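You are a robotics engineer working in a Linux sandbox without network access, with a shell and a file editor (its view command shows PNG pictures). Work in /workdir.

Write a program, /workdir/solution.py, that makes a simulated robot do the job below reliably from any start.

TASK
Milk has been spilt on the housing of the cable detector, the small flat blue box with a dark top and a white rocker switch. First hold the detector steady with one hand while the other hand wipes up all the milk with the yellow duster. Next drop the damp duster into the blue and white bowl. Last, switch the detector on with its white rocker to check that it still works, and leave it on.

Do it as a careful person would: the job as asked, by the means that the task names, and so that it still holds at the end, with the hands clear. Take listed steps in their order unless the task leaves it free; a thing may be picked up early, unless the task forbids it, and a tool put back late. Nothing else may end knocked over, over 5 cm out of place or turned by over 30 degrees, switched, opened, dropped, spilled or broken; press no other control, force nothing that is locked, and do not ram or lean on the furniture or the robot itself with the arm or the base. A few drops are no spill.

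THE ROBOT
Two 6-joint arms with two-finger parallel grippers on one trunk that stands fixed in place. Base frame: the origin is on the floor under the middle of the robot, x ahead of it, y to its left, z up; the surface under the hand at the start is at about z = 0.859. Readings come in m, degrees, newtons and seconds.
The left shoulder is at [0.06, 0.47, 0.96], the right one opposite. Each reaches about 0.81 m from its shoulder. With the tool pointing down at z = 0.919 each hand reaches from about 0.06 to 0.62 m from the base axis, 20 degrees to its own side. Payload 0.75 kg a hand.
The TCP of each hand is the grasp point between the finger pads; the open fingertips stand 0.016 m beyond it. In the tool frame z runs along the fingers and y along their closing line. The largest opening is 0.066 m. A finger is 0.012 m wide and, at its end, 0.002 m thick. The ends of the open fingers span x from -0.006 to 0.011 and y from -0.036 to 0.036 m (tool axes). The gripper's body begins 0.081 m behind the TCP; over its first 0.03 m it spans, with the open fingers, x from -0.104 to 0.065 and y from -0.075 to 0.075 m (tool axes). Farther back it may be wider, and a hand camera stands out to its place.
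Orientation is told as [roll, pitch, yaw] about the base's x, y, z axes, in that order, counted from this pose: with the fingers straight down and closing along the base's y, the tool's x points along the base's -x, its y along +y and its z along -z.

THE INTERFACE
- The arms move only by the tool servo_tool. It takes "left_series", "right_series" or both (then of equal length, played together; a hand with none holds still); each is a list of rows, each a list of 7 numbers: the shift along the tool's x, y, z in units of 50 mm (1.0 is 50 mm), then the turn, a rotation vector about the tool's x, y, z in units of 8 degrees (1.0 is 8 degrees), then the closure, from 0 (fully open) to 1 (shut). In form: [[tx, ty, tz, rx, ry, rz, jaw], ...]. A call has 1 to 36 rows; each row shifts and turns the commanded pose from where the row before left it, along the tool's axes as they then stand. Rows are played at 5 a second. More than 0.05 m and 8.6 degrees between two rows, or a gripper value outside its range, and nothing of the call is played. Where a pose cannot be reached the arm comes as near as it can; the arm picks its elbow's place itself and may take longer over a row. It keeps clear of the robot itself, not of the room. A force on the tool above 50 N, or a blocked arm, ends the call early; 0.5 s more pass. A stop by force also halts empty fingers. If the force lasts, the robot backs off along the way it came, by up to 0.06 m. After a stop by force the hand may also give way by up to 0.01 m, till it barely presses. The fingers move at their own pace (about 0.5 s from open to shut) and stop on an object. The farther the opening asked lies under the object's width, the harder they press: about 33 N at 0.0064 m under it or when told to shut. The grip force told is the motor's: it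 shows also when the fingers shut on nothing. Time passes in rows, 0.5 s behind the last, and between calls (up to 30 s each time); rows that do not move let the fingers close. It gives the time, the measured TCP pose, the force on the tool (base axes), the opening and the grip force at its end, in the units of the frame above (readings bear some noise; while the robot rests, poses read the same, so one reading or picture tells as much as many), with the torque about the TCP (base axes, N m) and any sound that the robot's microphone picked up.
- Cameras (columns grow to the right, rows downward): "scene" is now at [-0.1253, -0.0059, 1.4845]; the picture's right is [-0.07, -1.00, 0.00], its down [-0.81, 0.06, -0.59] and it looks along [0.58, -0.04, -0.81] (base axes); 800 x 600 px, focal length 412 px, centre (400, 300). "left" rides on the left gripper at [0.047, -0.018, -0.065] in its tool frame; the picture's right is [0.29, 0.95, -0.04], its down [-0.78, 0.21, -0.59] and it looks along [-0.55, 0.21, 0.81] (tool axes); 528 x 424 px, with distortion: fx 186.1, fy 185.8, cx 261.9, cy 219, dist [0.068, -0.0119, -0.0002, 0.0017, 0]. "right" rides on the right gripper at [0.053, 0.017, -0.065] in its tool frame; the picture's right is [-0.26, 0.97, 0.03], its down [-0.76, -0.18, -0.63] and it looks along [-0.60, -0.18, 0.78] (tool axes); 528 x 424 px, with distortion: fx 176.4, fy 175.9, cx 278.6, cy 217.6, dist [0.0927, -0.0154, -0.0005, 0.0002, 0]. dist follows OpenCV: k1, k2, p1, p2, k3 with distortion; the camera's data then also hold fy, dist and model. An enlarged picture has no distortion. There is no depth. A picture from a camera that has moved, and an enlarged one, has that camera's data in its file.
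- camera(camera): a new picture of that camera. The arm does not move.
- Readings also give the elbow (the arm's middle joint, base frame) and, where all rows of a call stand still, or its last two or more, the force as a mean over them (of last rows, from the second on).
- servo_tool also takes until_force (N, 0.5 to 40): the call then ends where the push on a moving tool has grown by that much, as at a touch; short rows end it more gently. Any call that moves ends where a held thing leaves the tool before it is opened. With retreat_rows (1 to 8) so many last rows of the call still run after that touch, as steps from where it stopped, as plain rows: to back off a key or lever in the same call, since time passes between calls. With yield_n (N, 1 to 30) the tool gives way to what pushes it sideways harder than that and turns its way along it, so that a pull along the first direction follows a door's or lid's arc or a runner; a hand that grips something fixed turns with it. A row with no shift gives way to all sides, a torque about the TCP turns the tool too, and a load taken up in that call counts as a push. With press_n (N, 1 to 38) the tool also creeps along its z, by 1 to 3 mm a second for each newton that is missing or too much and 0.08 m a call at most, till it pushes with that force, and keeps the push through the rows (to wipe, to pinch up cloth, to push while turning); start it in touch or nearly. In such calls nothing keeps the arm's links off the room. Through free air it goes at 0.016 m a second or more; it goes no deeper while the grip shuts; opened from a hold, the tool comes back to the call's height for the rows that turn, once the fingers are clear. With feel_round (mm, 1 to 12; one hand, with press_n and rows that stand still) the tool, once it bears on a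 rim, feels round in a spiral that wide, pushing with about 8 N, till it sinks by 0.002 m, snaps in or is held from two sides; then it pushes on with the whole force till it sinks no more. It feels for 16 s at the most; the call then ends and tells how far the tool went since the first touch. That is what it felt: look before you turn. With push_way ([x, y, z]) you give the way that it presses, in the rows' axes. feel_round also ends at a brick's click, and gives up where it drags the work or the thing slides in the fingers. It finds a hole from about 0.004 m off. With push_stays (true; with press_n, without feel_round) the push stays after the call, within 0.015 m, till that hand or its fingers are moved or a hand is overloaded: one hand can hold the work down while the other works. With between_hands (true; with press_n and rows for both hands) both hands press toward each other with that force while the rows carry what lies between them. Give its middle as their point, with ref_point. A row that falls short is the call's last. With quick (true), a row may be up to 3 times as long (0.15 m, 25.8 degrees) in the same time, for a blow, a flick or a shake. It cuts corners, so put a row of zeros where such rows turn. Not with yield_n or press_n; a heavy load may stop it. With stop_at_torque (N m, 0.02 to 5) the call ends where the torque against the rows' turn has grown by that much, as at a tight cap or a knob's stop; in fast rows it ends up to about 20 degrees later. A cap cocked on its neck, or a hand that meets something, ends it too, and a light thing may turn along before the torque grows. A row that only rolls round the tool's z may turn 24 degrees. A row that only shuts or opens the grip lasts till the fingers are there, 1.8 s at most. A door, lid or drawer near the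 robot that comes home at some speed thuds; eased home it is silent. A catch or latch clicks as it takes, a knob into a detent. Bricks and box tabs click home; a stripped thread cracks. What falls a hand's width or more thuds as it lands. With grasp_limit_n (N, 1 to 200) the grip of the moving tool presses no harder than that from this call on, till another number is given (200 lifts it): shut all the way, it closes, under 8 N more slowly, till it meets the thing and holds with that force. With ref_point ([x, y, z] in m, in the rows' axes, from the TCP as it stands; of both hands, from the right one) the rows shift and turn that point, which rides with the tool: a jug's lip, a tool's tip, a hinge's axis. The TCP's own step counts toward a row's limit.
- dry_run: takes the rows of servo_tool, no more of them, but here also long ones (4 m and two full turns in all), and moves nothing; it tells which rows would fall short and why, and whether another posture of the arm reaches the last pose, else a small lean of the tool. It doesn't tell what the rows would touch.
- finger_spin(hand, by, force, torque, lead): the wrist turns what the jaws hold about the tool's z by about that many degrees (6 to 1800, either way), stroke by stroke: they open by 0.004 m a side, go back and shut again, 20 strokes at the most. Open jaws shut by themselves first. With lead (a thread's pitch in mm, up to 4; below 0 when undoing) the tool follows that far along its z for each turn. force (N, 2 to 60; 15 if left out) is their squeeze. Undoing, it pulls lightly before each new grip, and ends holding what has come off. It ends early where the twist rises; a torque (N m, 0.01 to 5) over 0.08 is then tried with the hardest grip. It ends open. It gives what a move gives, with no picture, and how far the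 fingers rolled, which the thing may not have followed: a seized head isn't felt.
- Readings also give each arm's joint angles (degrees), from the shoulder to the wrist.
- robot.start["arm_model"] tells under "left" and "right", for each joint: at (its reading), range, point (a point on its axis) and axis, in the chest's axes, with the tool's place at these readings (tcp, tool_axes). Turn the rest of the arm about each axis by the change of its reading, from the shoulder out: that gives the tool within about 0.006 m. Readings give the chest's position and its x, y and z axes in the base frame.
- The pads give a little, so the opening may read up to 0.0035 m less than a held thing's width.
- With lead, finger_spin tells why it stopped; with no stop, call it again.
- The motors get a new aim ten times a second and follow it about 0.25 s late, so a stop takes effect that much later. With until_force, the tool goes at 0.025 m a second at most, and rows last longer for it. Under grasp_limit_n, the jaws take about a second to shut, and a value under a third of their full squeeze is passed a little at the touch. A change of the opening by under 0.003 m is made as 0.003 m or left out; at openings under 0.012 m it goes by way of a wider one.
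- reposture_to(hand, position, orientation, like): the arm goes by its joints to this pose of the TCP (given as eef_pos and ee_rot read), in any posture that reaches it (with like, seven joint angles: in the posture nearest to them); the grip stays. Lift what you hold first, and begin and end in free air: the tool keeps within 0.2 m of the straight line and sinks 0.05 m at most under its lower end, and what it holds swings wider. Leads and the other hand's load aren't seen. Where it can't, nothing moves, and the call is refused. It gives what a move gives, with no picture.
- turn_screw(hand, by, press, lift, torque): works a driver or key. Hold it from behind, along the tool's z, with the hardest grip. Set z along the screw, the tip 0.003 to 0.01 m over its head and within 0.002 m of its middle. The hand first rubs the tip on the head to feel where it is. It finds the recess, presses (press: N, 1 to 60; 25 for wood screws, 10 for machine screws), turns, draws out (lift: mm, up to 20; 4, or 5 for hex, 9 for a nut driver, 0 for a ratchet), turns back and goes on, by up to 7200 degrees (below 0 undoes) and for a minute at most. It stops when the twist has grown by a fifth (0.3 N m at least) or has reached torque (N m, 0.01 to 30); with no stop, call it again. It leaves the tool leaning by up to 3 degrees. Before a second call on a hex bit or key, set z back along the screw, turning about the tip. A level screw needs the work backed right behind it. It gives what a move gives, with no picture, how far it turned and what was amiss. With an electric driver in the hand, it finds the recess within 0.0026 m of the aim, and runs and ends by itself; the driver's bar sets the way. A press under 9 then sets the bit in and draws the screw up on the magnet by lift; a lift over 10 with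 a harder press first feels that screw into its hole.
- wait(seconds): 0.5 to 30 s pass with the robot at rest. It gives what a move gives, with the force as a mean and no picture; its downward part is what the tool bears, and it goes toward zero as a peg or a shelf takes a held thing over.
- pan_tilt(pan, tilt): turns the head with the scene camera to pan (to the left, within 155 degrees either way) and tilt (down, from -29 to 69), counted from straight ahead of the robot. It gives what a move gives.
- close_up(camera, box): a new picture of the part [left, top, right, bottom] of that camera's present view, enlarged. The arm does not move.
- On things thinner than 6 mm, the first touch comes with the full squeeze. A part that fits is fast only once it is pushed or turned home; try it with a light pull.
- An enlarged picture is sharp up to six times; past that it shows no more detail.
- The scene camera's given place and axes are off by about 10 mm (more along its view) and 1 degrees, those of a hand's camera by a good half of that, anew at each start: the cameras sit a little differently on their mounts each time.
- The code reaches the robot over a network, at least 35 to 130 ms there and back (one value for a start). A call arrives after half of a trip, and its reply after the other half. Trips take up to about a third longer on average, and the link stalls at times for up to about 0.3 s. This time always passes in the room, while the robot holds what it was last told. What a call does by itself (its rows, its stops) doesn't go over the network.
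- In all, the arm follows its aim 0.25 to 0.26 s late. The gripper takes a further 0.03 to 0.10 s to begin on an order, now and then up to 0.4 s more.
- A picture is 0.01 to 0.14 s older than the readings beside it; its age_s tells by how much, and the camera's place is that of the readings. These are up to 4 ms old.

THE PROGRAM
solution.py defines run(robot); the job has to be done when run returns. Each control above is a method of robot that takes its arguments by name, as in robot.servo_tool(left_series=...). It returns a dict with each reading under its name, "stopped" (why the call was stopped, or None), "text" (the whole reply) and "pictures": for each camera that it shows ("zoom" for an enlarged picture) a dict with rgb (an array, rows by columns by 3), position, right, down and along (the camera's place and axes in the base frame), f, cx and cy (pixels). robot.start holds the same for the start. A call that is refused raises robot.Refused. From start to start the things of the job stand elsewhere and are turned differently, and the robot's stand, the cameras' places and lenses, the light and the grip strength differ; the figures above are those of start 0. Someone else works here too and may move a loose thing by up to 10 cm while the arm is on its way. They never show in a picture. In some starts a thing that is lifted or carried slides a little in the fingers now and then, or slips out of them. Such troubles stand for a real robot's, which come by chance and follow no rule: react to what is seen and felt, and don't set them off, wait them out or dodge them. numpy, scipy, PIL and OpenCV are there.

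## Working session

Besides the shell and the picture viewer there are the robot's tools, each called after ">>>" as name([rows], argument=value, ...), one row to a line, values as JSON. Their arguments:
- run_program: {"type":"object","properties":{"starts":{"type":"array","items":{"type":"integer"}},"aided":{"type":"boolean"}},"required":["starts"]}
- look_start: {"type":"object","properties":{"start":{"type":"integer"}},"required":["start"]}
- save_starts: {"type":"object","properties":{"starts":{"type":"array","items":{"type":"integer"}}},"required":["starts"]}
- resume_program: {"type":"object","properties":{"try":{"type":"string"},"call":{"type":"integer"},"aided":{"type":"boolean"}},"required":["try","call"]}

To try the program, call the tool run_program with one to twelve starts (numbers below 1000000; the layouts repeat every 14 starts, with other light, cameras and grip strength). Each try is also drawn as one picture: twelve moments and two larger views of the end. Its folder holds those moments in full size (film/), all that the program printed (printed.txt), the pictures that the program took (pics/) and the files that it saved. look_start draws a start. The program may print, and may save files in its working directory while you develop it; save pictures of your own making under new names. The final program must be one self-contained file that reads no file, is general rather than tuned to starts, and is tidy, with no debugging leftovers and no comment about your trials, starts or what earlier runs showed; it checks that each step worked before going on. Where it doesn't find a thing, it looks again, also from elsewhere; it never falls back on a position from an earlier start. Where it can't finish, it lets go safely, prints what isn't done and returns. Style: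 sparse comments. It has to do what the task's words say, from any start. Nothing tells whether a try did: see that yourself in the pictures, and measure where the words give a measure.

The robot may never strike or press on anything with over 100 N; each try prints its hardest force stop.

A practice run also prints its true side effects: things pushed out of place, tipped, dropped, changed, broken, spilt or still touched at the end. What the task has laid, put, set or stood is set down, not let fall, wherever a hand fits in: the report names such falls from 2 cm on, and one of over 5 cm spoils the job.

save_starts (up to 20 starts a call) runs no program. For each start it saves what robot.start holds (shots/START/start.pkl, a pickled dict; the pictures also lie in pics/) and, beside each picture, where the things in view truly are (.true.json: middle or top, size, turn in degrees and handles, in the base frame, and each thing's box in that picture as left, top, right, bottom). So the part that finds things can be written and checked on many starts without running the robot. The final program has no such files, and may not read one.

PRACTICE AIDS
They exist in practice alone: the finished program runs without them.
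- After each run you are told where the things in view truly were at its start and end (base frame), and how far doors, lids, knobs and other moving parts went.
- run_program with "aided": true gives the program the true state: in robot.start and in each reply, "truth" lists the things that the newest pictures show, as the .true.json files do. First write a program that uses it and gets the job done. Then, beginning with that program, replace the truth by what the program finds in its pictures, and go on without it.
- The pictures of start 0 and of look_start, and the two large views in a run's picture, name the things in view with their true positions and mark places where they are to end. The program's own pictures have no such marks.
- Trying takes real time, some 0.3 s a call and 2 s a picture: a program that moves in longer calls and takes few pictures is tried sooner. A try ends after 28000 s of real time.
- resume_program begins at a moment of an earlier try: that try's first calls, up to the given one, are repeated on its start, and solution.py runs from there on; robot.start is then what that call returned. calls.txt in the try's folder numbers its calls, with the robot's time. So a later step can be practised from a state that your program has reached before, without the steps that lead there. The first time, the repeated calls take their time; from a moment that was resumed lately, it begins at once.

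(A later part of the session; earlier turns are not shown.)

```bash
cd /workdir && ls && wc -l src/* && cat src/d_job.py
```

```text
dev
pics
runs
shots
solution.py
src
start0
  418 src/a_vision.py
  106 src/b_register.py
  262 src/c_arms.py
  500 src/d_job.py
   44 src/y_dev.py
 1330 total


HOLD_CLOSURE = 0.42
CARRY_Z = BENCH_Z + 0.19
HEAD_POSES = ((0, 48), (14, 42), (-14, 54))


def cheapest(options):
    """The plan of the cheapest (cost, plan) pair; None if even that is out of the question."""
    cost, plan = min(options, key=lambda option: option[0], default=(np.inf, None))
    cheapest.last = cost  #dev
    return plan if cost < 30 else None


def crowding(gap):
    return max(0.0, (0.03 - gap) / 0.02) ** 4 + 30 * (gap < 0)


class Workbench:
    """What the scene camera has found."""

    def __init__(self, rig):
        self.rig = rig
        self.overview = self.scene = self.cloth = self.clutter = self.obstacles = None
        self.plate = self.rocker = self.bowl = self.duster = self.home = self.milk = None
        self.lamp_lit = self.duster_flat = False

    def close_up(self, patch):
        reply = self.rig.robot.close_up(camera="scene", box=self.overview.box(patch))
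        return View(reply["pictures"]["zoom"])

    def survey(self, *needed):
        """Updates all that is in sight, turning the head till the needed things are."""
        for count, (pan, tilt) in enumerate(HEAD_POSES):
            self.rig.readings = self.rig.robot.pan_tilt(pan=pan, tilt=tilt)
            self.overview = View(self.rig.robot.camera(camera="scene")["pictures"]["scene"])
            self.scene = self.close_up(WORK_AREA if count else CLOSE_AREA)
            found = {"detector": self.find_detector(), "bowl": self.find_bowl(),
                     "duster": self.rig.carrier or self.find_duster()}
            log("survey", {k: bool(v) for k, v in found.items()}, self.plate, self.duster, self.bowl)  #dev
            missing = [name for name in needed if not found[name]]
            if not missing:
                break
        else:
            raise Failed(f"can't find the {' or the '.join(missing)}")
        if self.clutter is None:
            self.clutter = find_clutter(self.overview, self.plate, self.bowl)
        self.obstacles = cKDTree(np.vstack([self.clutter, bowl_points(self.bowl)]))

    def find_detector(self):
        self.milk = None
        guess = spot_plate(self.scene, WORK_AREA)
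        if guess:
            view = self.close_up(square(guess.centre, 0.11))
            plate = fit_plate(view, guess)
            found = plate and find_rocker(view, plate)
            if found:
                self.plate, self.rocker = found
                self.milk, self.lamp_lit = read_plate(view, *found)
        return self.milk is not None

    def find_bowl(self):
        bowl = find_bowl(self.scene, WORK_AREA)
        self.bowl = bowl or self.bowl
        return bowl

    def find_duster(self):
        flat = spot_flat_duster(self.scene, WORK_AREA)
        if flat and not self.cloth:
            self.cloth, self.home = Cloth(self.scene, flat), flat
            found = flat
        else:
            found = self.cloth and self.cloth.find(self.scene)
        if found:
            self.duster_flat = bool(flat) and flat.distance(found.centre) < 0
            self.duster = flat if self.duster_flat else found
        return found

    def confirm(self, patch, name):
        """Checks that a thing still is where it was, as far as the hands leave it in sight."""
        now = self.close_up(CLOSE_AREA)
        balls = [hand.balls(hand.pose, hand.closure) for hand in self.rig.hands]
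        if self.rig.carrier:
            balls += [[*(self.rig.carrier.pose.tip - UP * down), 0.04] for down in (0.02, 0.06, 0.1)]
        grid = patch.grown(0.015).grid(0.003)
        seen = ~now.hides(np.vstack(balls), grid)
        before, after = (texture(view.colours(grid), seen) for view in (self.scene, now))
        log("confirm", name, float(seen.mean()), float(((before - after) ** 2).sum() / (before ** 2 + after ** 2 + 1e-9).sum()))  #dev
        if seen.mean() > 0.1 and ((before - after) ** 2).sum() > 0.3 * (before ** 2 + after ** 2).sum():
            raise Retry(f"the {name} has been moved")

    def cloth_at_bowl(self):
        """The areas of duster that show inside the bowl's rim and around it."""
        area = self.bowl.grown(0.08)
        grid = area.grid(0.002)
        view = self.close_up(area)
        cloth = self.cloth.mask(view, grid)
        fresh = length(view.colours(grid, 1.5) - self.scene.colours(grid)) > 0.25
        beyond = length(grid - self.bowl.centre) - self.bowl.half[0]
        outside = ndi.binary_opening(cloth & fresh & ~self.cloth.mask(self.scene, grid), iterations=2)
        log("cloth at bowl", int((cloth & (beyond < 0)).sum()) * 4, int((outside & (beyond > 0.005)).sum()) * 4)  #dev
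        return (cloth & (beyond < 0)).sum() * 4e-6, (outside & (beyond > 0.005)).sum() * 4e-6


class Planner:
    """Chooses poses that keep within the arms' range and clear of things and of each other."""

    def __init__(self, bench):
        self.bench = bench

    def cost(self, hand, pose, closure):
        balls = hand.balls(pose, closure)
        gaps = self.bench.obstacles.query(balls[:, :3])[0]
        body = slice(2 * len(FINGER_BALLS), None)
        gaps[body] = np.minimum(gaps[body], balls[body, 2] - PLATE_Z)
        return hand.posture(pose).strain + crowding((gaps - balls[:, 3]).min())

    def above(self, hand, tip, yaw):
        """A pose in free air that leans no more than it must."""
        poses = {lean: Pose(tip, tool_axes(yaw, lean, hand.bearing(tip))) for lean in range(0, 70, 10)}
        return poses[min(poses, key=lambda lean: lean / 20 + hand.posture(poses[lean]).strain)]

    def holds(self, hand):
        """Yields ways to press on an end of the detector, a finger on each side of its axis."""
        plate = self.bench.plate
        for inward, skew, flip, lean in itertools.product(
                (plate.yaw, plate.yaw + 180), (-15, 0, 15), (0, 180), (0, 10, 20, 30, 40)):
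            pose = Pose(plate.centre - heading(inward) * (plate.half[0] - 0.014),
                        tool_axes(inward + skew + flip, lean, inward + skew))
            cost = self.cost(hand, pose, HOLD_CLOSURE) + hand.posture(pose.back(0.09)).strain
            if cost < 20:
                yield cost + (lean / 30) ** 2 + abs(skew) / 30, pose

    def strokes(self, hand, along):
        """Yields ways to draw the duster across the detector: down, over it and up again."""
        plate = self.bench.plate
        across = plate.axes[1] * np.copysign(1, plate.local(self.bench.bowl.centre)[1])
        for skew, flip, lean, swing, beyond in itertools.product(
                (-20, 0, 20), (0, 180), (20, 30, 40, 50), (-40, -20, 0, 20, 40), (0.055, 0.025)):
            axes = tool_axes(plate.yaw + skew + flip, lean, hand.bearing(plate.centre) + swing)
            # The cloth hangs a little ahead of leaning fingers.
            middle = plate.point([along - 0.015 * axes[:, 2] @ plate.axes[0], 0])
            poses = [Pose(middle + across * aside + UP * up, axes) for aside, up in
                     ((-0.06, 0.11), (-0.04, 0.03), (beyond - 0.005, 0.03), (beyond, 0.11))]
            if max(hand.posture(pose).strain for pose in poses) < 20:
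                cost = max(self.cost(hand, pose, 1) for pose in poses)
                yield cost + (lean / 45) ** 2 + abs(skew) / 40 + (beyond < 0.05), poses

    def wipe(self, holder, wiper, along):
        holds = [(cost, pose, holder.balls(pose, HOLD_CLOSURE)) for cost, pose in self.holds(holder)]
        options = []
        for cost, poses in self.strokes(wiper, along):
            swept = np.vstack([wiper.balls(pose, 1) for leg in zip(poses, poses[1:])
                               for pose in wiper.path(*leg, 2)])
            options += [(cost + more + crowding(gap_between(swept, balls) - 0.005), (hold, poses))
                        for more, hold, balls in holds]
        return cheapest(options)

    def pinch(self, hand, other):
        """The fingers close along the duster, so that it buckles between them."""
        duster, plate = self.bench.duster, self.bench.plate
        spot = duster.centre
        on_top = self.bench.scene.onto(spot, PLATE_Z + 0.008)
        if plate.distance(on_top) < 0.005:
            spot = on_top
        bystander, options = other.balls(other.pose, other.closure), []
        for skew, flip, lean in itertools.product(range(-90, 90, 15), (90, 270), range(-50, 60, 10)):
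            pose = Pose(spot, tool_axes(duster.yaw + flip + skew, lean))
            sweep = pose.point(np.outer(np.linspace(-0.036, 0.036, 7), [0, 1, 0]))
            gap = (self.bench.rocker if spot is on_top else plate).distance(sweep).min() - 0.012
            cost = self.cost(hand, pose, 0) + hand.posture(pose.shifted(UP * 0.06)).strain
            cost += crowding(min(gap, gap_between(hand.balls(pose, 0), bystander)))
            cost += (skew / 30) ** 2 + abs(lean) / 10 + abs(hand.posture(pose).roll) / 200
            options.append((cost, pose))
        return cheapest(options)

    def exchange(self, giver, taker):
        """Poses that put the taker's fingers round the cloth that hangs from the giver's."""
        options = []
        for along, height, swing, flip, give, take in itertools.product(
                (-0.06, 0, 0.06), (0, 0.04), (-30, -15, 0, 15, 30), (0, 180), (15, 30), (60, 75)):
            tip = at_height(self.bench.home.point([along, 0]), CARRY_Z + height)
            way = taker.bearing(tip) + swing
            offer = Pose(tip, tool_axes(way + flip, give, way + 180))
            grasp = Pose(tip + 0.025 * (offer.axes[:, 2] - UP) + 0.008 * heading(way),
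                         tool_axes(way, take))
            gap = gap_between(giver.balls(offer, 1), taker.balls(grasp, 0))
            cost = self.cost(giver, offer, 1) + crowding(gap + 0.005) + give / 30
            cost += max(self.cost(taker, pose, 0) for pose in (grasp, grasp.back(0.08)))
            cost += 10 * height + 10 * length(tip - self.bench.plate.centre)
            options.append((cost, (offer, grasp)))
        return cheapest(options)

    def drop(self, hand):
        options = []
        for height, swing, lean in itertools.product(
                (0.005, 0.02, 0.035, 0.05), (-30, -15, 0, 15, 30), range(20, 80, 10)):
            tip = self.bench.bowl.centre + UP * height
            pose = Pose(tip, tool_axes(hand.bearing(tip) + swing, lean))
            cost = self.cost(hand, pose, 0.2) + abs(swing) / 60 + abs(lean - 50) / 50 + 40 * height
            options.append((cost, pose))
        return cheapest(options)

    def touch(self, hand, spot):
        """The shut fingertips stand on the rocker, their width along the detector."""
        options = []
        for flip, lean in itertools.product((0, 180), (0, 10, 20, 30, 40)):
            pose = Pose(spot, tool_axes(self.bench.plate.yaw + flip, lean, hand.bearing(spot)))
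            cost = self.cost(hand, pose, 1) + hand.posture(pose.back(0.08)).strain
            options.append((cost + lean / 15 + abs(hand.posture(pose).roll) / 200, pose))
        return cheapest(options)


class Job:
    def __init__(self, robot):
        self.rig = Rig(robot)
        self.bench = Workbench(self.rig)
        self.plan = Planner(self.bench)
        self.left, self.right = self.rig.hands
        self.holder = self.stroke = None
        self.levelling = np.zeros(3)
        self.wet_spot = 0.0

    def other(self, hand):
        return self.left if hand is self.right else self.right

    def persist(self, step, *arguments):
        for _ in range(7):
            try:
                return step(*arguments)
            except Retry as trouble:
                reason = str(trouble)
                log("RETRY", reason)  #dev
                self.recover()
        raise Failed(reason)

    def recover(self):
        if self.rig.carrier and not self.rig.carrier.is_loaded:
            self.let_go()
        self.clear_view()
        self.bench.survey("duster")

    def resting_pose(self, hand):
        if hand is self.rig.carrier:
            tip = at_height(self.bench.home.centre, CARRY_Z + 0.01)
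            if hand is self.left:
                tip = at_height(self.bench.plate.centre + [0, 0.19, 0], CARRY_Z + 0.03)
        else:
            tip = at_height(SHOULDER[hand.side] * 0.8 + [0.2, 0, 0], BENCH_Z + 0.22)
        return self.plan.above(hand, tip, hand.bearing(tip))

    def clear_view(self):
        """Takes the hands out of the way, but for one that holds the detector."""
        series = {}
        for hand in self.rig.hands:
            pose, rest = hand.pose, self.resting_pose(hand)
            if hand is not self.holder and length(pose.tip - rest.tip) > 0.04:
                hand.closure = float(hand is self.rig.carrier)
                rise = max(0, BENCH_Z + 0.14 - pose.tip[2])
                series[hand] = hand.rows([pose.back(rise / 2).shifted(UP * rise / 2), rest],
                                         0.1 if hand is self.rig.carrier else 0.2)
        if series:
            self.rig.play(series)

    def let_go(self):
        """Lays down whatever may still hang from the fingers."""
        hand, self.rig.carrier = self.rig.carrier, None
        if hand.is_loaded:
            tip = at_height(self.bench.home.centre, CARRY_Z)
            hand.move(*(self.plan.above(hand, tip - UP * down, hand.bearing(tip))
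                        for down in (0, 0.12)), speed=0.1)
        hand.grip(0.7)
        hand.move(hand.pose.back(0.06))

    def sight(self, hand, target):
        """Ties a hand to the scene from where it is; False if its picture doesn't match."""
        bench, view = self.bench, hand.look()
        area = square(at_height(target, BENCH_Z), 0.19)
        found = register(self.rig.placed(hand, view), bench.scene, area, bench.plate, bench.duster)
        keep("sight", hand.side, view, found, self.rig.placed(hand, view), bench.scene, area, bench.plate, bench.duster)  #dev
        if not found: log("sight failed", hand.side, register.last)  #dev
        return bool(found) and self.rig.learn(hand, view, found)

    def get_bearings(self, hand, target):
        for count, (swing, height) in enumerate(((0, 0.14), (40, 0.17), (-40, 0.17), (80, 0.14))):
            tip = at_height(target, BENCH_Z + height)
            hand.move(self.plan.above(hand, tip, hand.bearing(tip) + swing), speed=0.2)
            if self.sight(hand, target):
                return
        raise Retry(f"the {hand.side} camera doesn't recognise the bench")

    def hold_detector(self, hand):
        plate = self.bench.plate
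        self.get_bearings(hand, plate.centre)
        plan = self.plan.wipe(hand, self.other(hand), self.wet_spot)
        if not plan:
            raise Failed("the hands can't both get at the detector")
        hold, self.stroke = plan
        log("plan cost", cheapest.last, describe(hand, hold), [describe(self.other(hand), p) for p in plan[1][::3]], "gap", [round(gap_between(self.other(hand).balls(p, 1), hand.balls(hold, HOLD_CLOSURE)), 3) for p in plan[1]])  #dev
        hand.move(hold.back(0.09))
        self.sight(hand, plate.centre)
        hand.closure = HOLD_CLOSURE
        hand.move(hold.shifted(UP * 0.03))
        hand.settle(hold.shifted(UP * 0.02))
        self.bench.confirm(plate, "detector")
        hand.move(hold.shifted(UP * -0.003), speed=0.008)
        hand.press(6, [HOLD_CLOSURE] * 8, push_stays=True)
        miss = hand.pose.tip - hold.tip
        snap(self.bench, plate.centre)  #dev
        if abs(miss[2]) > 0.015 or length(miss[:2]) > 0.015:
            raise Retry("the holding hand missed the detector")
        self.holder = hand

    def release_detector(self):
        hand, self.holder = self.holder, None
        if hand:
            hand.move(hand.pose.shifted(UP * 0.025), speed=0.03)
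            hand.move(hand.pose.shifted(UP * 0.05))

    def pick_up(self, wanted):
        """Pinches the duster, with the wanted hand if that can get at it."""
        if self.holder and not self.plan.pinch(wanted, self.holder):
            self.release_detector()
            self.clear_view()
            self.bench.survey("duster")
        hand = wanted if self.plan.pinch(wanted, self.other(wanted)) else self.other(wanted)
        duster = self.bench.duster
        lookout = duster.centre + 0.08 * heading(azimuth(self.bench.plate.centre - duster.centre))
        self.get_bearings(hand, lookout if self.bench.duster_flat else duster.centre)
        pinch = self.plan.pinch(hand, self.other(hand))
        if not pinch:
            raise Failed("the duster lies out of reach")
        log("pinch", cheapest.last, describe(hand, pinch), self.levelling)  #dev
        if self.bench.duster_flat:
            hand.move(self.plan.above(hand, lookout + UP * 0.135, azimuth(-pinch.axes[:, 0])))
            self.sight(hand, lookout)
        pinch.axes = turn(self.levelling) @ pinch.axes
        hand.move(pinch.back(0.08), pinch.shifted(UP * 0.025))
        self.bench.confirm(duster, "duster")
        hand.settle(pinch.shifted(UP * 0.012), 0.004)
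        hand.press(8, [0] * 12 + [1] * 4)
        hand.move(pinch.shifted(UP * 0.07), speed=0.1)
        snap(self.bench, hand.pose.tip - UP * .03)  #dev
        if hand.is_loaded:
            self.rig.carrier = hand
            hand.move(self.plan.above(hand, at_height(pinch.tip, CARRY_Z + 0.01),
                                      azimuth(-pinch.axes[:, 0])), speed=0.1)
            return
        self.recover()
        # A duster that isn't caught slides toward the finger that stood higher.
        slid = (self.bench.duster.centre - duster.centre) @ pinch.axes[:, 1]
        if abs(slid) > 0.01:
            self.levelling += 4 * np.sign(slid) * np.cross(UP, pinch.axes[:, 1])
        raise Retry("the fingers don't catch the duster")

    def wipe_once(self, height):
        if not self.rig.carrier:
            if self.bench.duster_flat and not self.holder:
                self.hold_detector(self.left)
            self.pick_up(self.other(self.holder or self.left))
        if not self.holder:
            if self.rig.carrier is self.right and not self.plan.wipe(self.left, self.right, self.wet_spot):
                self.hand_over(self.right, self.left)
            self.clear_view()
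            self.bench.survey("detector")
            self.hold_detector(self.other(self.rig.carrier))
        hand = self.rig.carrier
        start, near, far, end = self.stroke
        near, far = (Pose(at_height(pose.tip, PLATE_Z + height), pose.axes) for pose in (near, far))
        hand.move(start.back(0.05), start, speed=0.1)
        hand.move(near.shifted(UP * 0.015), speed=0.08)
        hand.settle(near, 0.004)
        hand.move(far, speed=0.04)
        snap(self.bench, self.bench.plate.centre + UP * .03)  #dev
        hand.move(end, far, near, start, speed=0.06)
        hand.move(start.back(0.05), self.resting_pose(hand), speed=0.1)
        self.release_detector()
        self.clear_view()
        self.bench.survey("detector")

    def wipe_up(self):
        self.clear_view()
        self.bench.survey("detector", "duster", "bowl")
        for height in (0.04, 0.035, 0.03, 0.03, 0.025):
            milk, spots = self.bench.milk, np.linspace(-0.05, 0.05, 21)
            wetness = np.exp(-((spots[:, None] - milk) / 0.025) ** 2).sum(1)
            self.wet_spot = spots[np.argmax(wetness - np.abs(spots))]
            self.persist(self.wipe_once, height)
            if len(self.bench.milk) < 3:
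                return
        raise Failed("milk is left on the detector")

    def hand_over(self, giver, taker):
        plan = self.plan.exchange(giver, taker)
        if not plan:
            raise Failed("there is no room to pass the duster from hand to hand")
        offer, grasp = plan
        log("handover cost", cheapest.last, describe(giver, offer), describe(taker, grasp))  #dev
        giver.move(offer, speed=0.1)
        giver.settle(offer, 0.004)
        taker.move(grasp.back(0.1), speed=0.2)
        taker.settle(grasp.back(0.08), 0.004)
        taker.move(grasp, speed=0.08)
        taker.grip(1)
        snap(self.bench, grasp.tip)  #dev
        if not taker.is_loaded:
            taker.grip(0)
            taker.move(grasp.back(0.1))
            raise Retry("the other hand doesn't catch the duster")
        self.rig.carrier = taker
        giver.grip(0)
        giver.move(offer.back(0.02).shifted(0.08 * heading(azimuth(grasp.axes[:, 2]))),
                   self.resting_pose(giver))

    def duster_in_bowl(self):
        inside, outside = self.bench.cloth_at_bowl()
        return inside > max(0.001, 2 * outside)

    def drop_once(self):
        if not self.rig.carrier:
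            if self.duster_in_bowl():
                return
            self.pick_up(self.left if self.bench.duster.centre[1] > 0 else self.right)
        if self.rig.carrier is self.right and not self.plan.drop(self.right):
            self.hand_over(self.right, self.left)
        hand, bowl = self.rig.carrier, self.bench.bowl
        drop = self.plan.drop(hand)
        if not drop:
            raise Failed("the bowl stands out of reach")
        log("drop cost", cheapest.last, describe(hand, drop))  #dev
        high = drop.shifted(UP * 0.17)
        if hand.posture(high).strain > 1:
            high = self.plan.above(hand, high.tip, hand.bearing(high.tip))
        hand.move(hand.pose.back(0.05).shifted(UP * 0.05), high, drop.shifted(UP * 0.1), speed=0.1)
        self.bench.confirm(bowl, "bowl")
        hand.move(drop, speed=0.05)
        hand.settle(drop, 0.005)
        if self.bench.cloth_at_bowl()[1] > 0.002:
            raise Retry("the duster hangs over the bowl's rim")
        self.rig.carrier = None
        hand.grip(0.2)
        hand.move(drop.back(0.08).shifted(UP * 0.06))
        self.clear_view()
        if not self.duster_in_bowl():
            raise Retry("the duster missed the bowl")

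    def drop_duster(self):
        self.persist(self.drop_once)

    def press_rocker(self, inward):
        self.bench.survey("detector")
        if self.bench.lamp_lit:
            return
        spot = self.bench.rocker.point([-inward, 0])
        hand = self.left if self.plan.touch(self.left, spot) else self.right
        touch = self.plan.touch(hand, spot)
        if not touch:
            raise Failed("the rocker is out of reach")
        log("touch cost", cheapest.last, describe(hand, touch))  #dev
        hand.move(touch.back(0.08), speed=0.2)
        self.sight(hand, spot)
        hand.closure = 1
        hand.move(touch.shifted(UP * 0.025))
        hand.settle(touch.shifted(UP * 0.014), 0.0015)
        self.bench.confirm(self.bench.plate, "detector")
        for force in (4, 8, 13, 19, 26, 34):
            readings = hand.press(force, [1] * 7, push_stays=True)
            astray = length((hand.pose.tip - spot)[:2]) > 0.012
            if astray or "click" in str(readings.get("sound")):
                break
        snap(self.bench, spot, hand)  #dev
        hand.move(hand.pose.shifted(UP * (0.06 + 0.002 * force)), speed=0.08)
        self.clear_view()
        self.bench.survey("detector")

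    def switch_on(self):
        for inward in (0.011, 0.014, 0.008, 0.011):
            self.persist(self.press_rocker, inward)
            if self.bench.lamp_lit:
                return
        raise Failed("the detector's lamp doesn't light")

    def stand_down(self):
        for step in (self.let_go,) * bool(self.rig.carrier) + (self.release_detector, self.clear_view):
            with contextlib.suppress(Retry, self.rig.robot.Refused):
                step()


def run(robot):
    job = Job(robot)
    steps = {"wipe up the milk": job.wipe_up, "drop the duster into the bowl": job.drop_duster,
             "switch the detector on": job.switch_on}
    for done, step in enumerate(steps.values()):
        try:
            step()
        except (Failed, Retry, robot.Refused) as trouble:
            job.stand_down()
            print(f"Not done: {', '.join(list(steps)[done:])} ({trouble}).")
            return
    print("Done: the milk is wiped up, the duster is in the bowl and the detector is on.")
```

```bash
cd /workdir && cat src/c_arms.py src/y_dev.py dev/build.sh
```

```text
SHOULDER = {"left": np.array([0.06, 0.47, 0.96]), "right": np.array([0.06, -0.47, 0.96])}
UPPER_ARM, FOREARM, HAND = 0.306, 0.300, 0.216
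# In tool axes from the fingertips: balls (x, y, z, radius) and the corners of an open finger
FINGER_BALLS = np.array([[0, 0, -0.008, 0.009], [0, 0.008, -0.031, 0.015],
                         [0, 0.02, -0.061, 0.024]])
BODY_BALLS = np.array([[0.005, y, -0.111, 0.032] for y in (-0.055, -0.02, 0.02, 0.055)]
                      + [[0.054, 0, -0.091, 0.03], [-0.082, 0, -0.124, 0.034],
                         [-0.045, 0, -0.151, 0.022], [0, 0, -0.156, 0.038]])
FINGER = np.array([[0.006, 0.0335, 0], [-0.006, 0.0335, 0], [0.024, 0.0335, -0.076],
                   [-0.024, 0.0335, -0.076], [0.022, 0.085, -0.076]])


@dataclass
class Pose:
    """The place of the fingertips and the tool's axes."""
    tip: np.ndarray
    axes: np.ndarray

    def point(self, local):
        return self.tip + np.asarray(local) @ self.axes.T

    def shifted(self, shift):
        return Pose(self.tip + shift, self.axes)

    def back(self, distance):
        return self.shifted(-distance * self.axes[:, 2])


def tool_axes(yaw, lean=0, toward=None):
    """Fingers down and turned by yaw, then leant so that they point toward a bearing."""
    toward = yaw if toward is None else toward
    return turn(heading(toward - 90) * lean) @ turn(UP * yaw) @ FINGERS_DOWN


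def wrapped(degrees):
    return (degrees + 180) % 360 - 180


def gap_between(balls, others):
    return (length(balls[:, None, :3] - others[:, :3]) - balls[:, 3:] - others[:, 3]).min()


class Posture:
    """The joints of an arm at a pose."""

    def __init__(self, side, pose):
        shoulder, self.wrist = SHOULDER[side], pose.back(HAND).tip
        self.stretch = length(self.wrist - shoulder)
        hinge = heading(azimuth(self.wrist - shoulder) + 90)
        cosine = (FOREARM ** 2 + self.stretch ** 2 - UPPER_ARM ** 2) / (2 * FOREARM * self.stretch)
        bend = turn(hinge * np.degrees(np.arccos(np.clip(cosine, -1, 1))))
        self.forearm = bend @ (self.wrist - shoulder) / self.stretch
        fingers = pose.axes[:, 2]
        knuckle = np.cross(self.forearm, fingers)
        self.pitch = azimuth([self.forearm @ fingers, length(knuckle)])
        knuckle /= length(knuckle) + 1e-9
        self.twist = azimuth([knuckle @ hinge, knuckle @ np.cross(self.forearm, hinge)])
        self.roll = azimuth([knuckle @ pose.axes[:, 1], knuckle @ pose.axes[:, 0]])
        self.axes = np.array([UP, hinge, hinge, self.forearm, knuckle, fingers])
        self.pivots = np.array([shoulder, shoulder, self.wrist - FOREARM * self.forearm]
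                               + [self.wrist] * 3)

    @property
    def strain(self):
        """Nothing well inside the arm's range, about 1 near its limits."""
        excess = [(self.stretch - 0.57) / 0.015, (abs(self.pitch - 70) - 42) / 8,
                  (abs(self.twist) - 60) / 40, (abs(self.roll) - 145) / 15]
        return (np.maximum(excess, 0) ** 4).sum()


class Hand:
    """One arm. Poses are in the frame of the scene camera unless they are called raw."""

    def __init__(self, rig, side):
        self.rig, self.side = rig, side
        self.closure = 0.0
        raw = self.raw_pose
        self.mounted = View(rig.readings["pictures"][side]).moved(raw.tip, -raw.tip, raw.axes.T)
        self.brightest = self.mounted.rgb.max(2)

    def read(self, name):
        return self.rig.readings[f"{self.side}_{name}"]

    @property
    def raw_pose(self):
        axes = Rotation.from_euler("xyz", self.read("ee_rot"), True).as_matrix() @ FINGERS_DOWN
        return Pose(self.read("eef_pos") + TIP * axes[:, 2], axes)

    @property
    def pose(self):
        raw = self.raw_pose
        error = self.rig.error_at(self, raw)
        return Pose(raw.tip + error[:3], turn(error[3:]) @ raw.axes)

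    def to_raw(self, pose):
        error = self.rig.error_at(self, pose.shifted(-self.rig.scene_shift))
        return Pose(pose.tip - error[:3], turn(-error[3:]) @ pose.axes)

    @property
    def is_loaded(self):
        return self.closure == 1 and self.read("gripper_width") > 0.0009

    def bearing(self, point):
        return azimuth(point - SHOULDER[self.side])

    def posture(self, pose):
        return Posture(self.side, pose.shifted(-self.rig.scene_shift))

    def balls(self, pose, closure):
        finger = FINGER_BALLS + [0, OPENING * (1 - closure) / 2, 0, 0]
        local = np.vstack([finger, finger * [1, -1, 1, 1], BODY_BALLS])
        arm = pose.back(HAND).tip - np.outer([0, 0.06, 0.12, 0.18], self.posture(pose).forearm)
        return np.vstack([np.c_[pose.point(local[:, :3]), local[:, 3]], np.c_[arm, [0.04] * 4]])

    def path(self, start, end, count):
        """Poses along a straight line, turning the way that the wrist allows."""
        ends = []
        for pose in (start, end):
            fingers, out = pose.axes[:, 2], self.bearing(pose.tip)
            lean = heading(azimuth(fingers) - 90) * azimuth([-fingers[2], length(fingers[:2])])
            yaw = azimuth(-turn(-lean) @ pose.axes[:, 0])
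            ends.append(np.r_[pose.tip, lean, out + wrapped(yaw - out)])
        return [Pose(x[:3], turn(x[3:6]) @ tool_axes(x[6])) for x in np.linspace(*ends, count + 1)]

    def rows(self, poses, speed):
        stops = [self.raw_pose] + [self.to_raw(pose) for pose in poses]
        rows = []
        for start, end in zip(stops, stops[1:]):
            for count in itertools.count(int(length(end.tip - start.tip) * 5 / speed) + 1):
                way = [pose.back(TIP) for pose in self.path(start, end, count)]
                steps = np.array([[*((b.tip - a.tip) @ a.axes / 0.05),
                                   *(turn_of(a.axes.T @ b.axes) / 8), self.closure]
                                  for a, b in zip(way, way[1:])])
                if length(steps[:, 3:6]).max() < 1:
                    break
            rows += steps.tolist()
        return rows

    def move(self, *poses, speed=0.15, **options):
        return self.rig.play({self: self.rows(poses, speed)}, **options)

    def settle(self, pose, tolerance=0.002):
        """Takes out what friction has left of a move."""
        for _ in range(4):
            if length((self.pose.tip - pose.tip) * [1, 1, 0.5]) > tolerance:
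                self.move(pose)
        if length(self.pose.tip - pose.tip) > 0.01 + tolerance:
            raise Retry(f"the {self.side} hand can't get where it should")

    def grip(self, closure):
        self.closure = closure
        self.rig.play({self: [[0] * 6 + [closure]] * 2})

    def press(self, force, closures, **options):
        self.closure = closures[-1]
        return self.rig.play({self: [[0] * 6 + [closure] for closure in closures]}, press_n=force,
                             push_way=(-self.raw_pose.axes[2]).tolist(), **options)

    def look(self):
        view = View(self.rig.robot.camera(camera=self.side)["pictures"][self.side])
        if self.closure == 0:
            self.brightest = np.maximum(self.brightest, view.rgb.max(2))
        finger = FINGER - [0, self.closure * OPENING / 2, 0]
        for sign in (1, -1):
            view.blank(self.raw_pose.point(finger * [1, sign, 1] - self.rig.mount_error(self)))
        return view

    def fingertips_seen(self):
        """Yields how a fingertip's pixel depends on the camera's mount, and how far it is off."""
        for sign in (1, -1):
            corner = FINGER[0] * [1, sign, 1]
            expected = self.mounted.project(corner)
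            slopes = (self.mounted.project(corner + np.eye(3) * 0.001) - expected).T / 0.001
            way = slopes @ [1, -sign, 0]
            seen = finger_corner(self.brightest, expected, way / length(way))
            if seen is not None:
                yield -slopes, seen - expected


class Rig:
    """The robot, and a linear model of how far its readings are off.

    The model's terms are, for each arm, six joint offsets and the shift and turn of its camera,
    then the shift, turn and stretch of the scene camera's frame.
    """
    SPREAD = np.array(([1] * 3 + [3] * 3 + [0.005] * 3 + [0.6] * 3) * 2
                      + [0.015, 0.015, 0.007, 0.5, 0.5, 1, 0.02, 0.02, 0.02])

    def __init__(self, robot):
        self.robot, self.readings = robot, robot.start
        self.hands = [Hand(self, "left"), Hand(self, "right")]
        self.carrier = None
        self.terms = np.zeros(len(self.SPREAD))
        self.evidence = np.c_[np.diag(1 / self.SPREAD), self.terms]

    @property
    def scene_shift(self):
        return self.terms[24:27]

    def columns(self, hand, start, end):
        first = 12 * self.hands.index(hand)
        return slice(first + start, first + end)

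    def mount_error(self, hand):
        return self.terms[self.columns(hand, 6, 9)]

    def effects(self, hand, raw, of_camera=False):
        posture, place = Posture(hand.side, raw), raw.tip - [0.35, 0, BENCH_Z]
        effects = np.zeros((6, len(self.terms)))
        effects[:, self.columns(hand, 0, 6)] = np.c_[
            np.radians(np.cross(posture.axes, raw.tip - posture.pivots)), posture.axes].T
        effects[:, self.columns(hand, 6, 12)] = np.kron(np.eye(2), raw.axes) * of_camera
        effects[:, 24:30] = np.eye(6)
        effects[:3, 29:] = np.c_[np.radians(np.cross(UP, place)), np.diag(place)]
        return effects

    def error_at(self, hand, raw, of_camera=False):
        return self.effects(hand, raw, of_camera) @ self.terms

    def placed(self, hand, view):
        error = self.error_at(hand, hand.raw_pose, True)
        return view.moved(hand.raw_pose.tip, error[:3], turn(error[3:]))

    def learn(self, hand, view, true_view):
        """Takes in where a hand's camera truly was; False if that can't be believed."""
        raw, rotation = hand.raw_pose, true_view.axes.T @ view.axes
        error = np.r_[true_view.position + rotation @ (raw.tip - view.position) - raw.tip,
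                      turn_of(rotation)]
        noise = np.array([[0.002, 0.002, 0.003, 0.5, 0.5, 0.5]]).T
        new, old = np.c_[self.effects(hand, raw, True), error] / noise, self.evidence[:, :-1]
        surprise = new[:, -1] - new[:, :-1] @ self.terms
        doubt = np.eye(6) + new[:, :-1] @ np.linalg.solve(old.T @ old, new[:, :-1].T)
        log("learn", hand.side, "surprise", surprise * noise[:, 0] * [1e3, 1e3, 1e3, 1, 1, 1], register.last, "chi2", float(surprise @ np.linalg.solve(doubt, surprise)))  #dev
        if surprise @ np.linalg.solve(doubt, surprise) > 30:
            return False
        self.evidence = np.vstack([self.evidence, new])
        system = self.evidence
        for each in self.hands:
            for slopes, pixels in each.fingertips_seen():
                rows = np.zeros((2, system.shape[1]))
                rows[:, self.columns(each, 6, 9)], rows[:, -1] = slopes, pixels
                system = np.vstack([system, rows / 2.5])
        self.terms = np.linalg.lstsq(system[:, :-1], system[:, -1], rcond=None)[0]
        log("   joints", self.terms[self.columns(hand, 0, 6)], "mount", self.mount_error(hand) * 1e3, len(list(hand.fingertips_seen())), "scene", self.scene_shift * 1e3, self.terms[30:] * 100)  #dev
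        return True

    def play(self, series, **options):
        """Plays rows for one or both hands."""
        count = max(map(len, series.values()))
        full = {f"{hand.side}_series": rows + [[0] * 6 + rows[-1][6:]] * (count - len(rows))
                for hand, rows in series.items()}
        for first in range(0, count, 36):
            self.readings = self.robot.servo_tool(
                **{name: rows[first:first + 36] for name, rows in full.items()}, **options)
            trace(self, series, options)  #dev
            if self.readings["stopped"]:
                raise Retry(self.readings["stopped"])
            if self.carrier and not self.carrier.is_loaded:
                raise Retry("the duster slipped out of the fingers")
        return self.readings


import pickle
np.set_printoptions(precision=1, suppress=True, linewidth=200)
KEPT = []


def _fmt(a):
    if isinstance(a, Patch):
        return "P(%s yaw %.1f half %s)" % (a.centre * 1000, a.yaw, a.half * 1000)
    if isinstance(a, (float, np.floating)):
        return "%.3f" % a
    if isinstance(a, list):
        return "[" + " ".join(map(_fmt, a)) + "]"
    return str(a)


def log(*a):
    with open("log.txt", "a") as f:
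        f.write(" ".join(map(_fmt, a)) + "\n")


def describe(hand, pose):
    p, z = hand.posture(pose), pose.axes[:, 2]
    return "<%s tip %s lean %.0f to %.0f br %.0f | d %.3f q %.0f %.0f %.0f>" % (
        hand.side[0], np.round(pose.tip * 1000), np.degrees(np.arccos(min(1, -z[2]))), azimuth(z), azimuth(-pose.axes[:, 0]), p.stretch, p.twist, p.pitch, p.roll)


def trace(rig, series, options):
    r = rig.readings
    extra = [l for l in r["text"].split("\n") if l and not l.startswith(("left", "right", "chest", "head", "time"))]
    for hand in series:
        log("  . %.1f" % r["time"], describe(hand, hand.pose), "F", hand.read("ft_force"), "w", str(hand.read("gripper_width")), str(hand.read("finger_force")), options.get("press_n", ""), r["stopped"] or "", extra or "", r.get("sound") or "")


def snap(job, point, hand=None):
    job.close_up(square(point, 0.14))
    if hand:
        job.rig.robot.camera(camera=hand.side)


def keep(*a):
    KEPT.append([("View" if isinstance(x, View) else "Patch", dict(x.__dict__)) if isinstance(x, (View, Patch)) else x for x in a])
    pickle.dump(KEPT[-1], open("kept%02d.pkl" % len(KEPT), "wb"))
#!/bin/bash
# build.sh [final]
cd /workdir
if [ "$1" = final ]; then cat src/[a-x]_*.py | grep -v '#dev$' > solution.py; else cat src/[a-y]_*.py > solution.py; fi
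python3 -c "import ast;ast.parse(open('solution.py').read())" && wc -l solution.py
```

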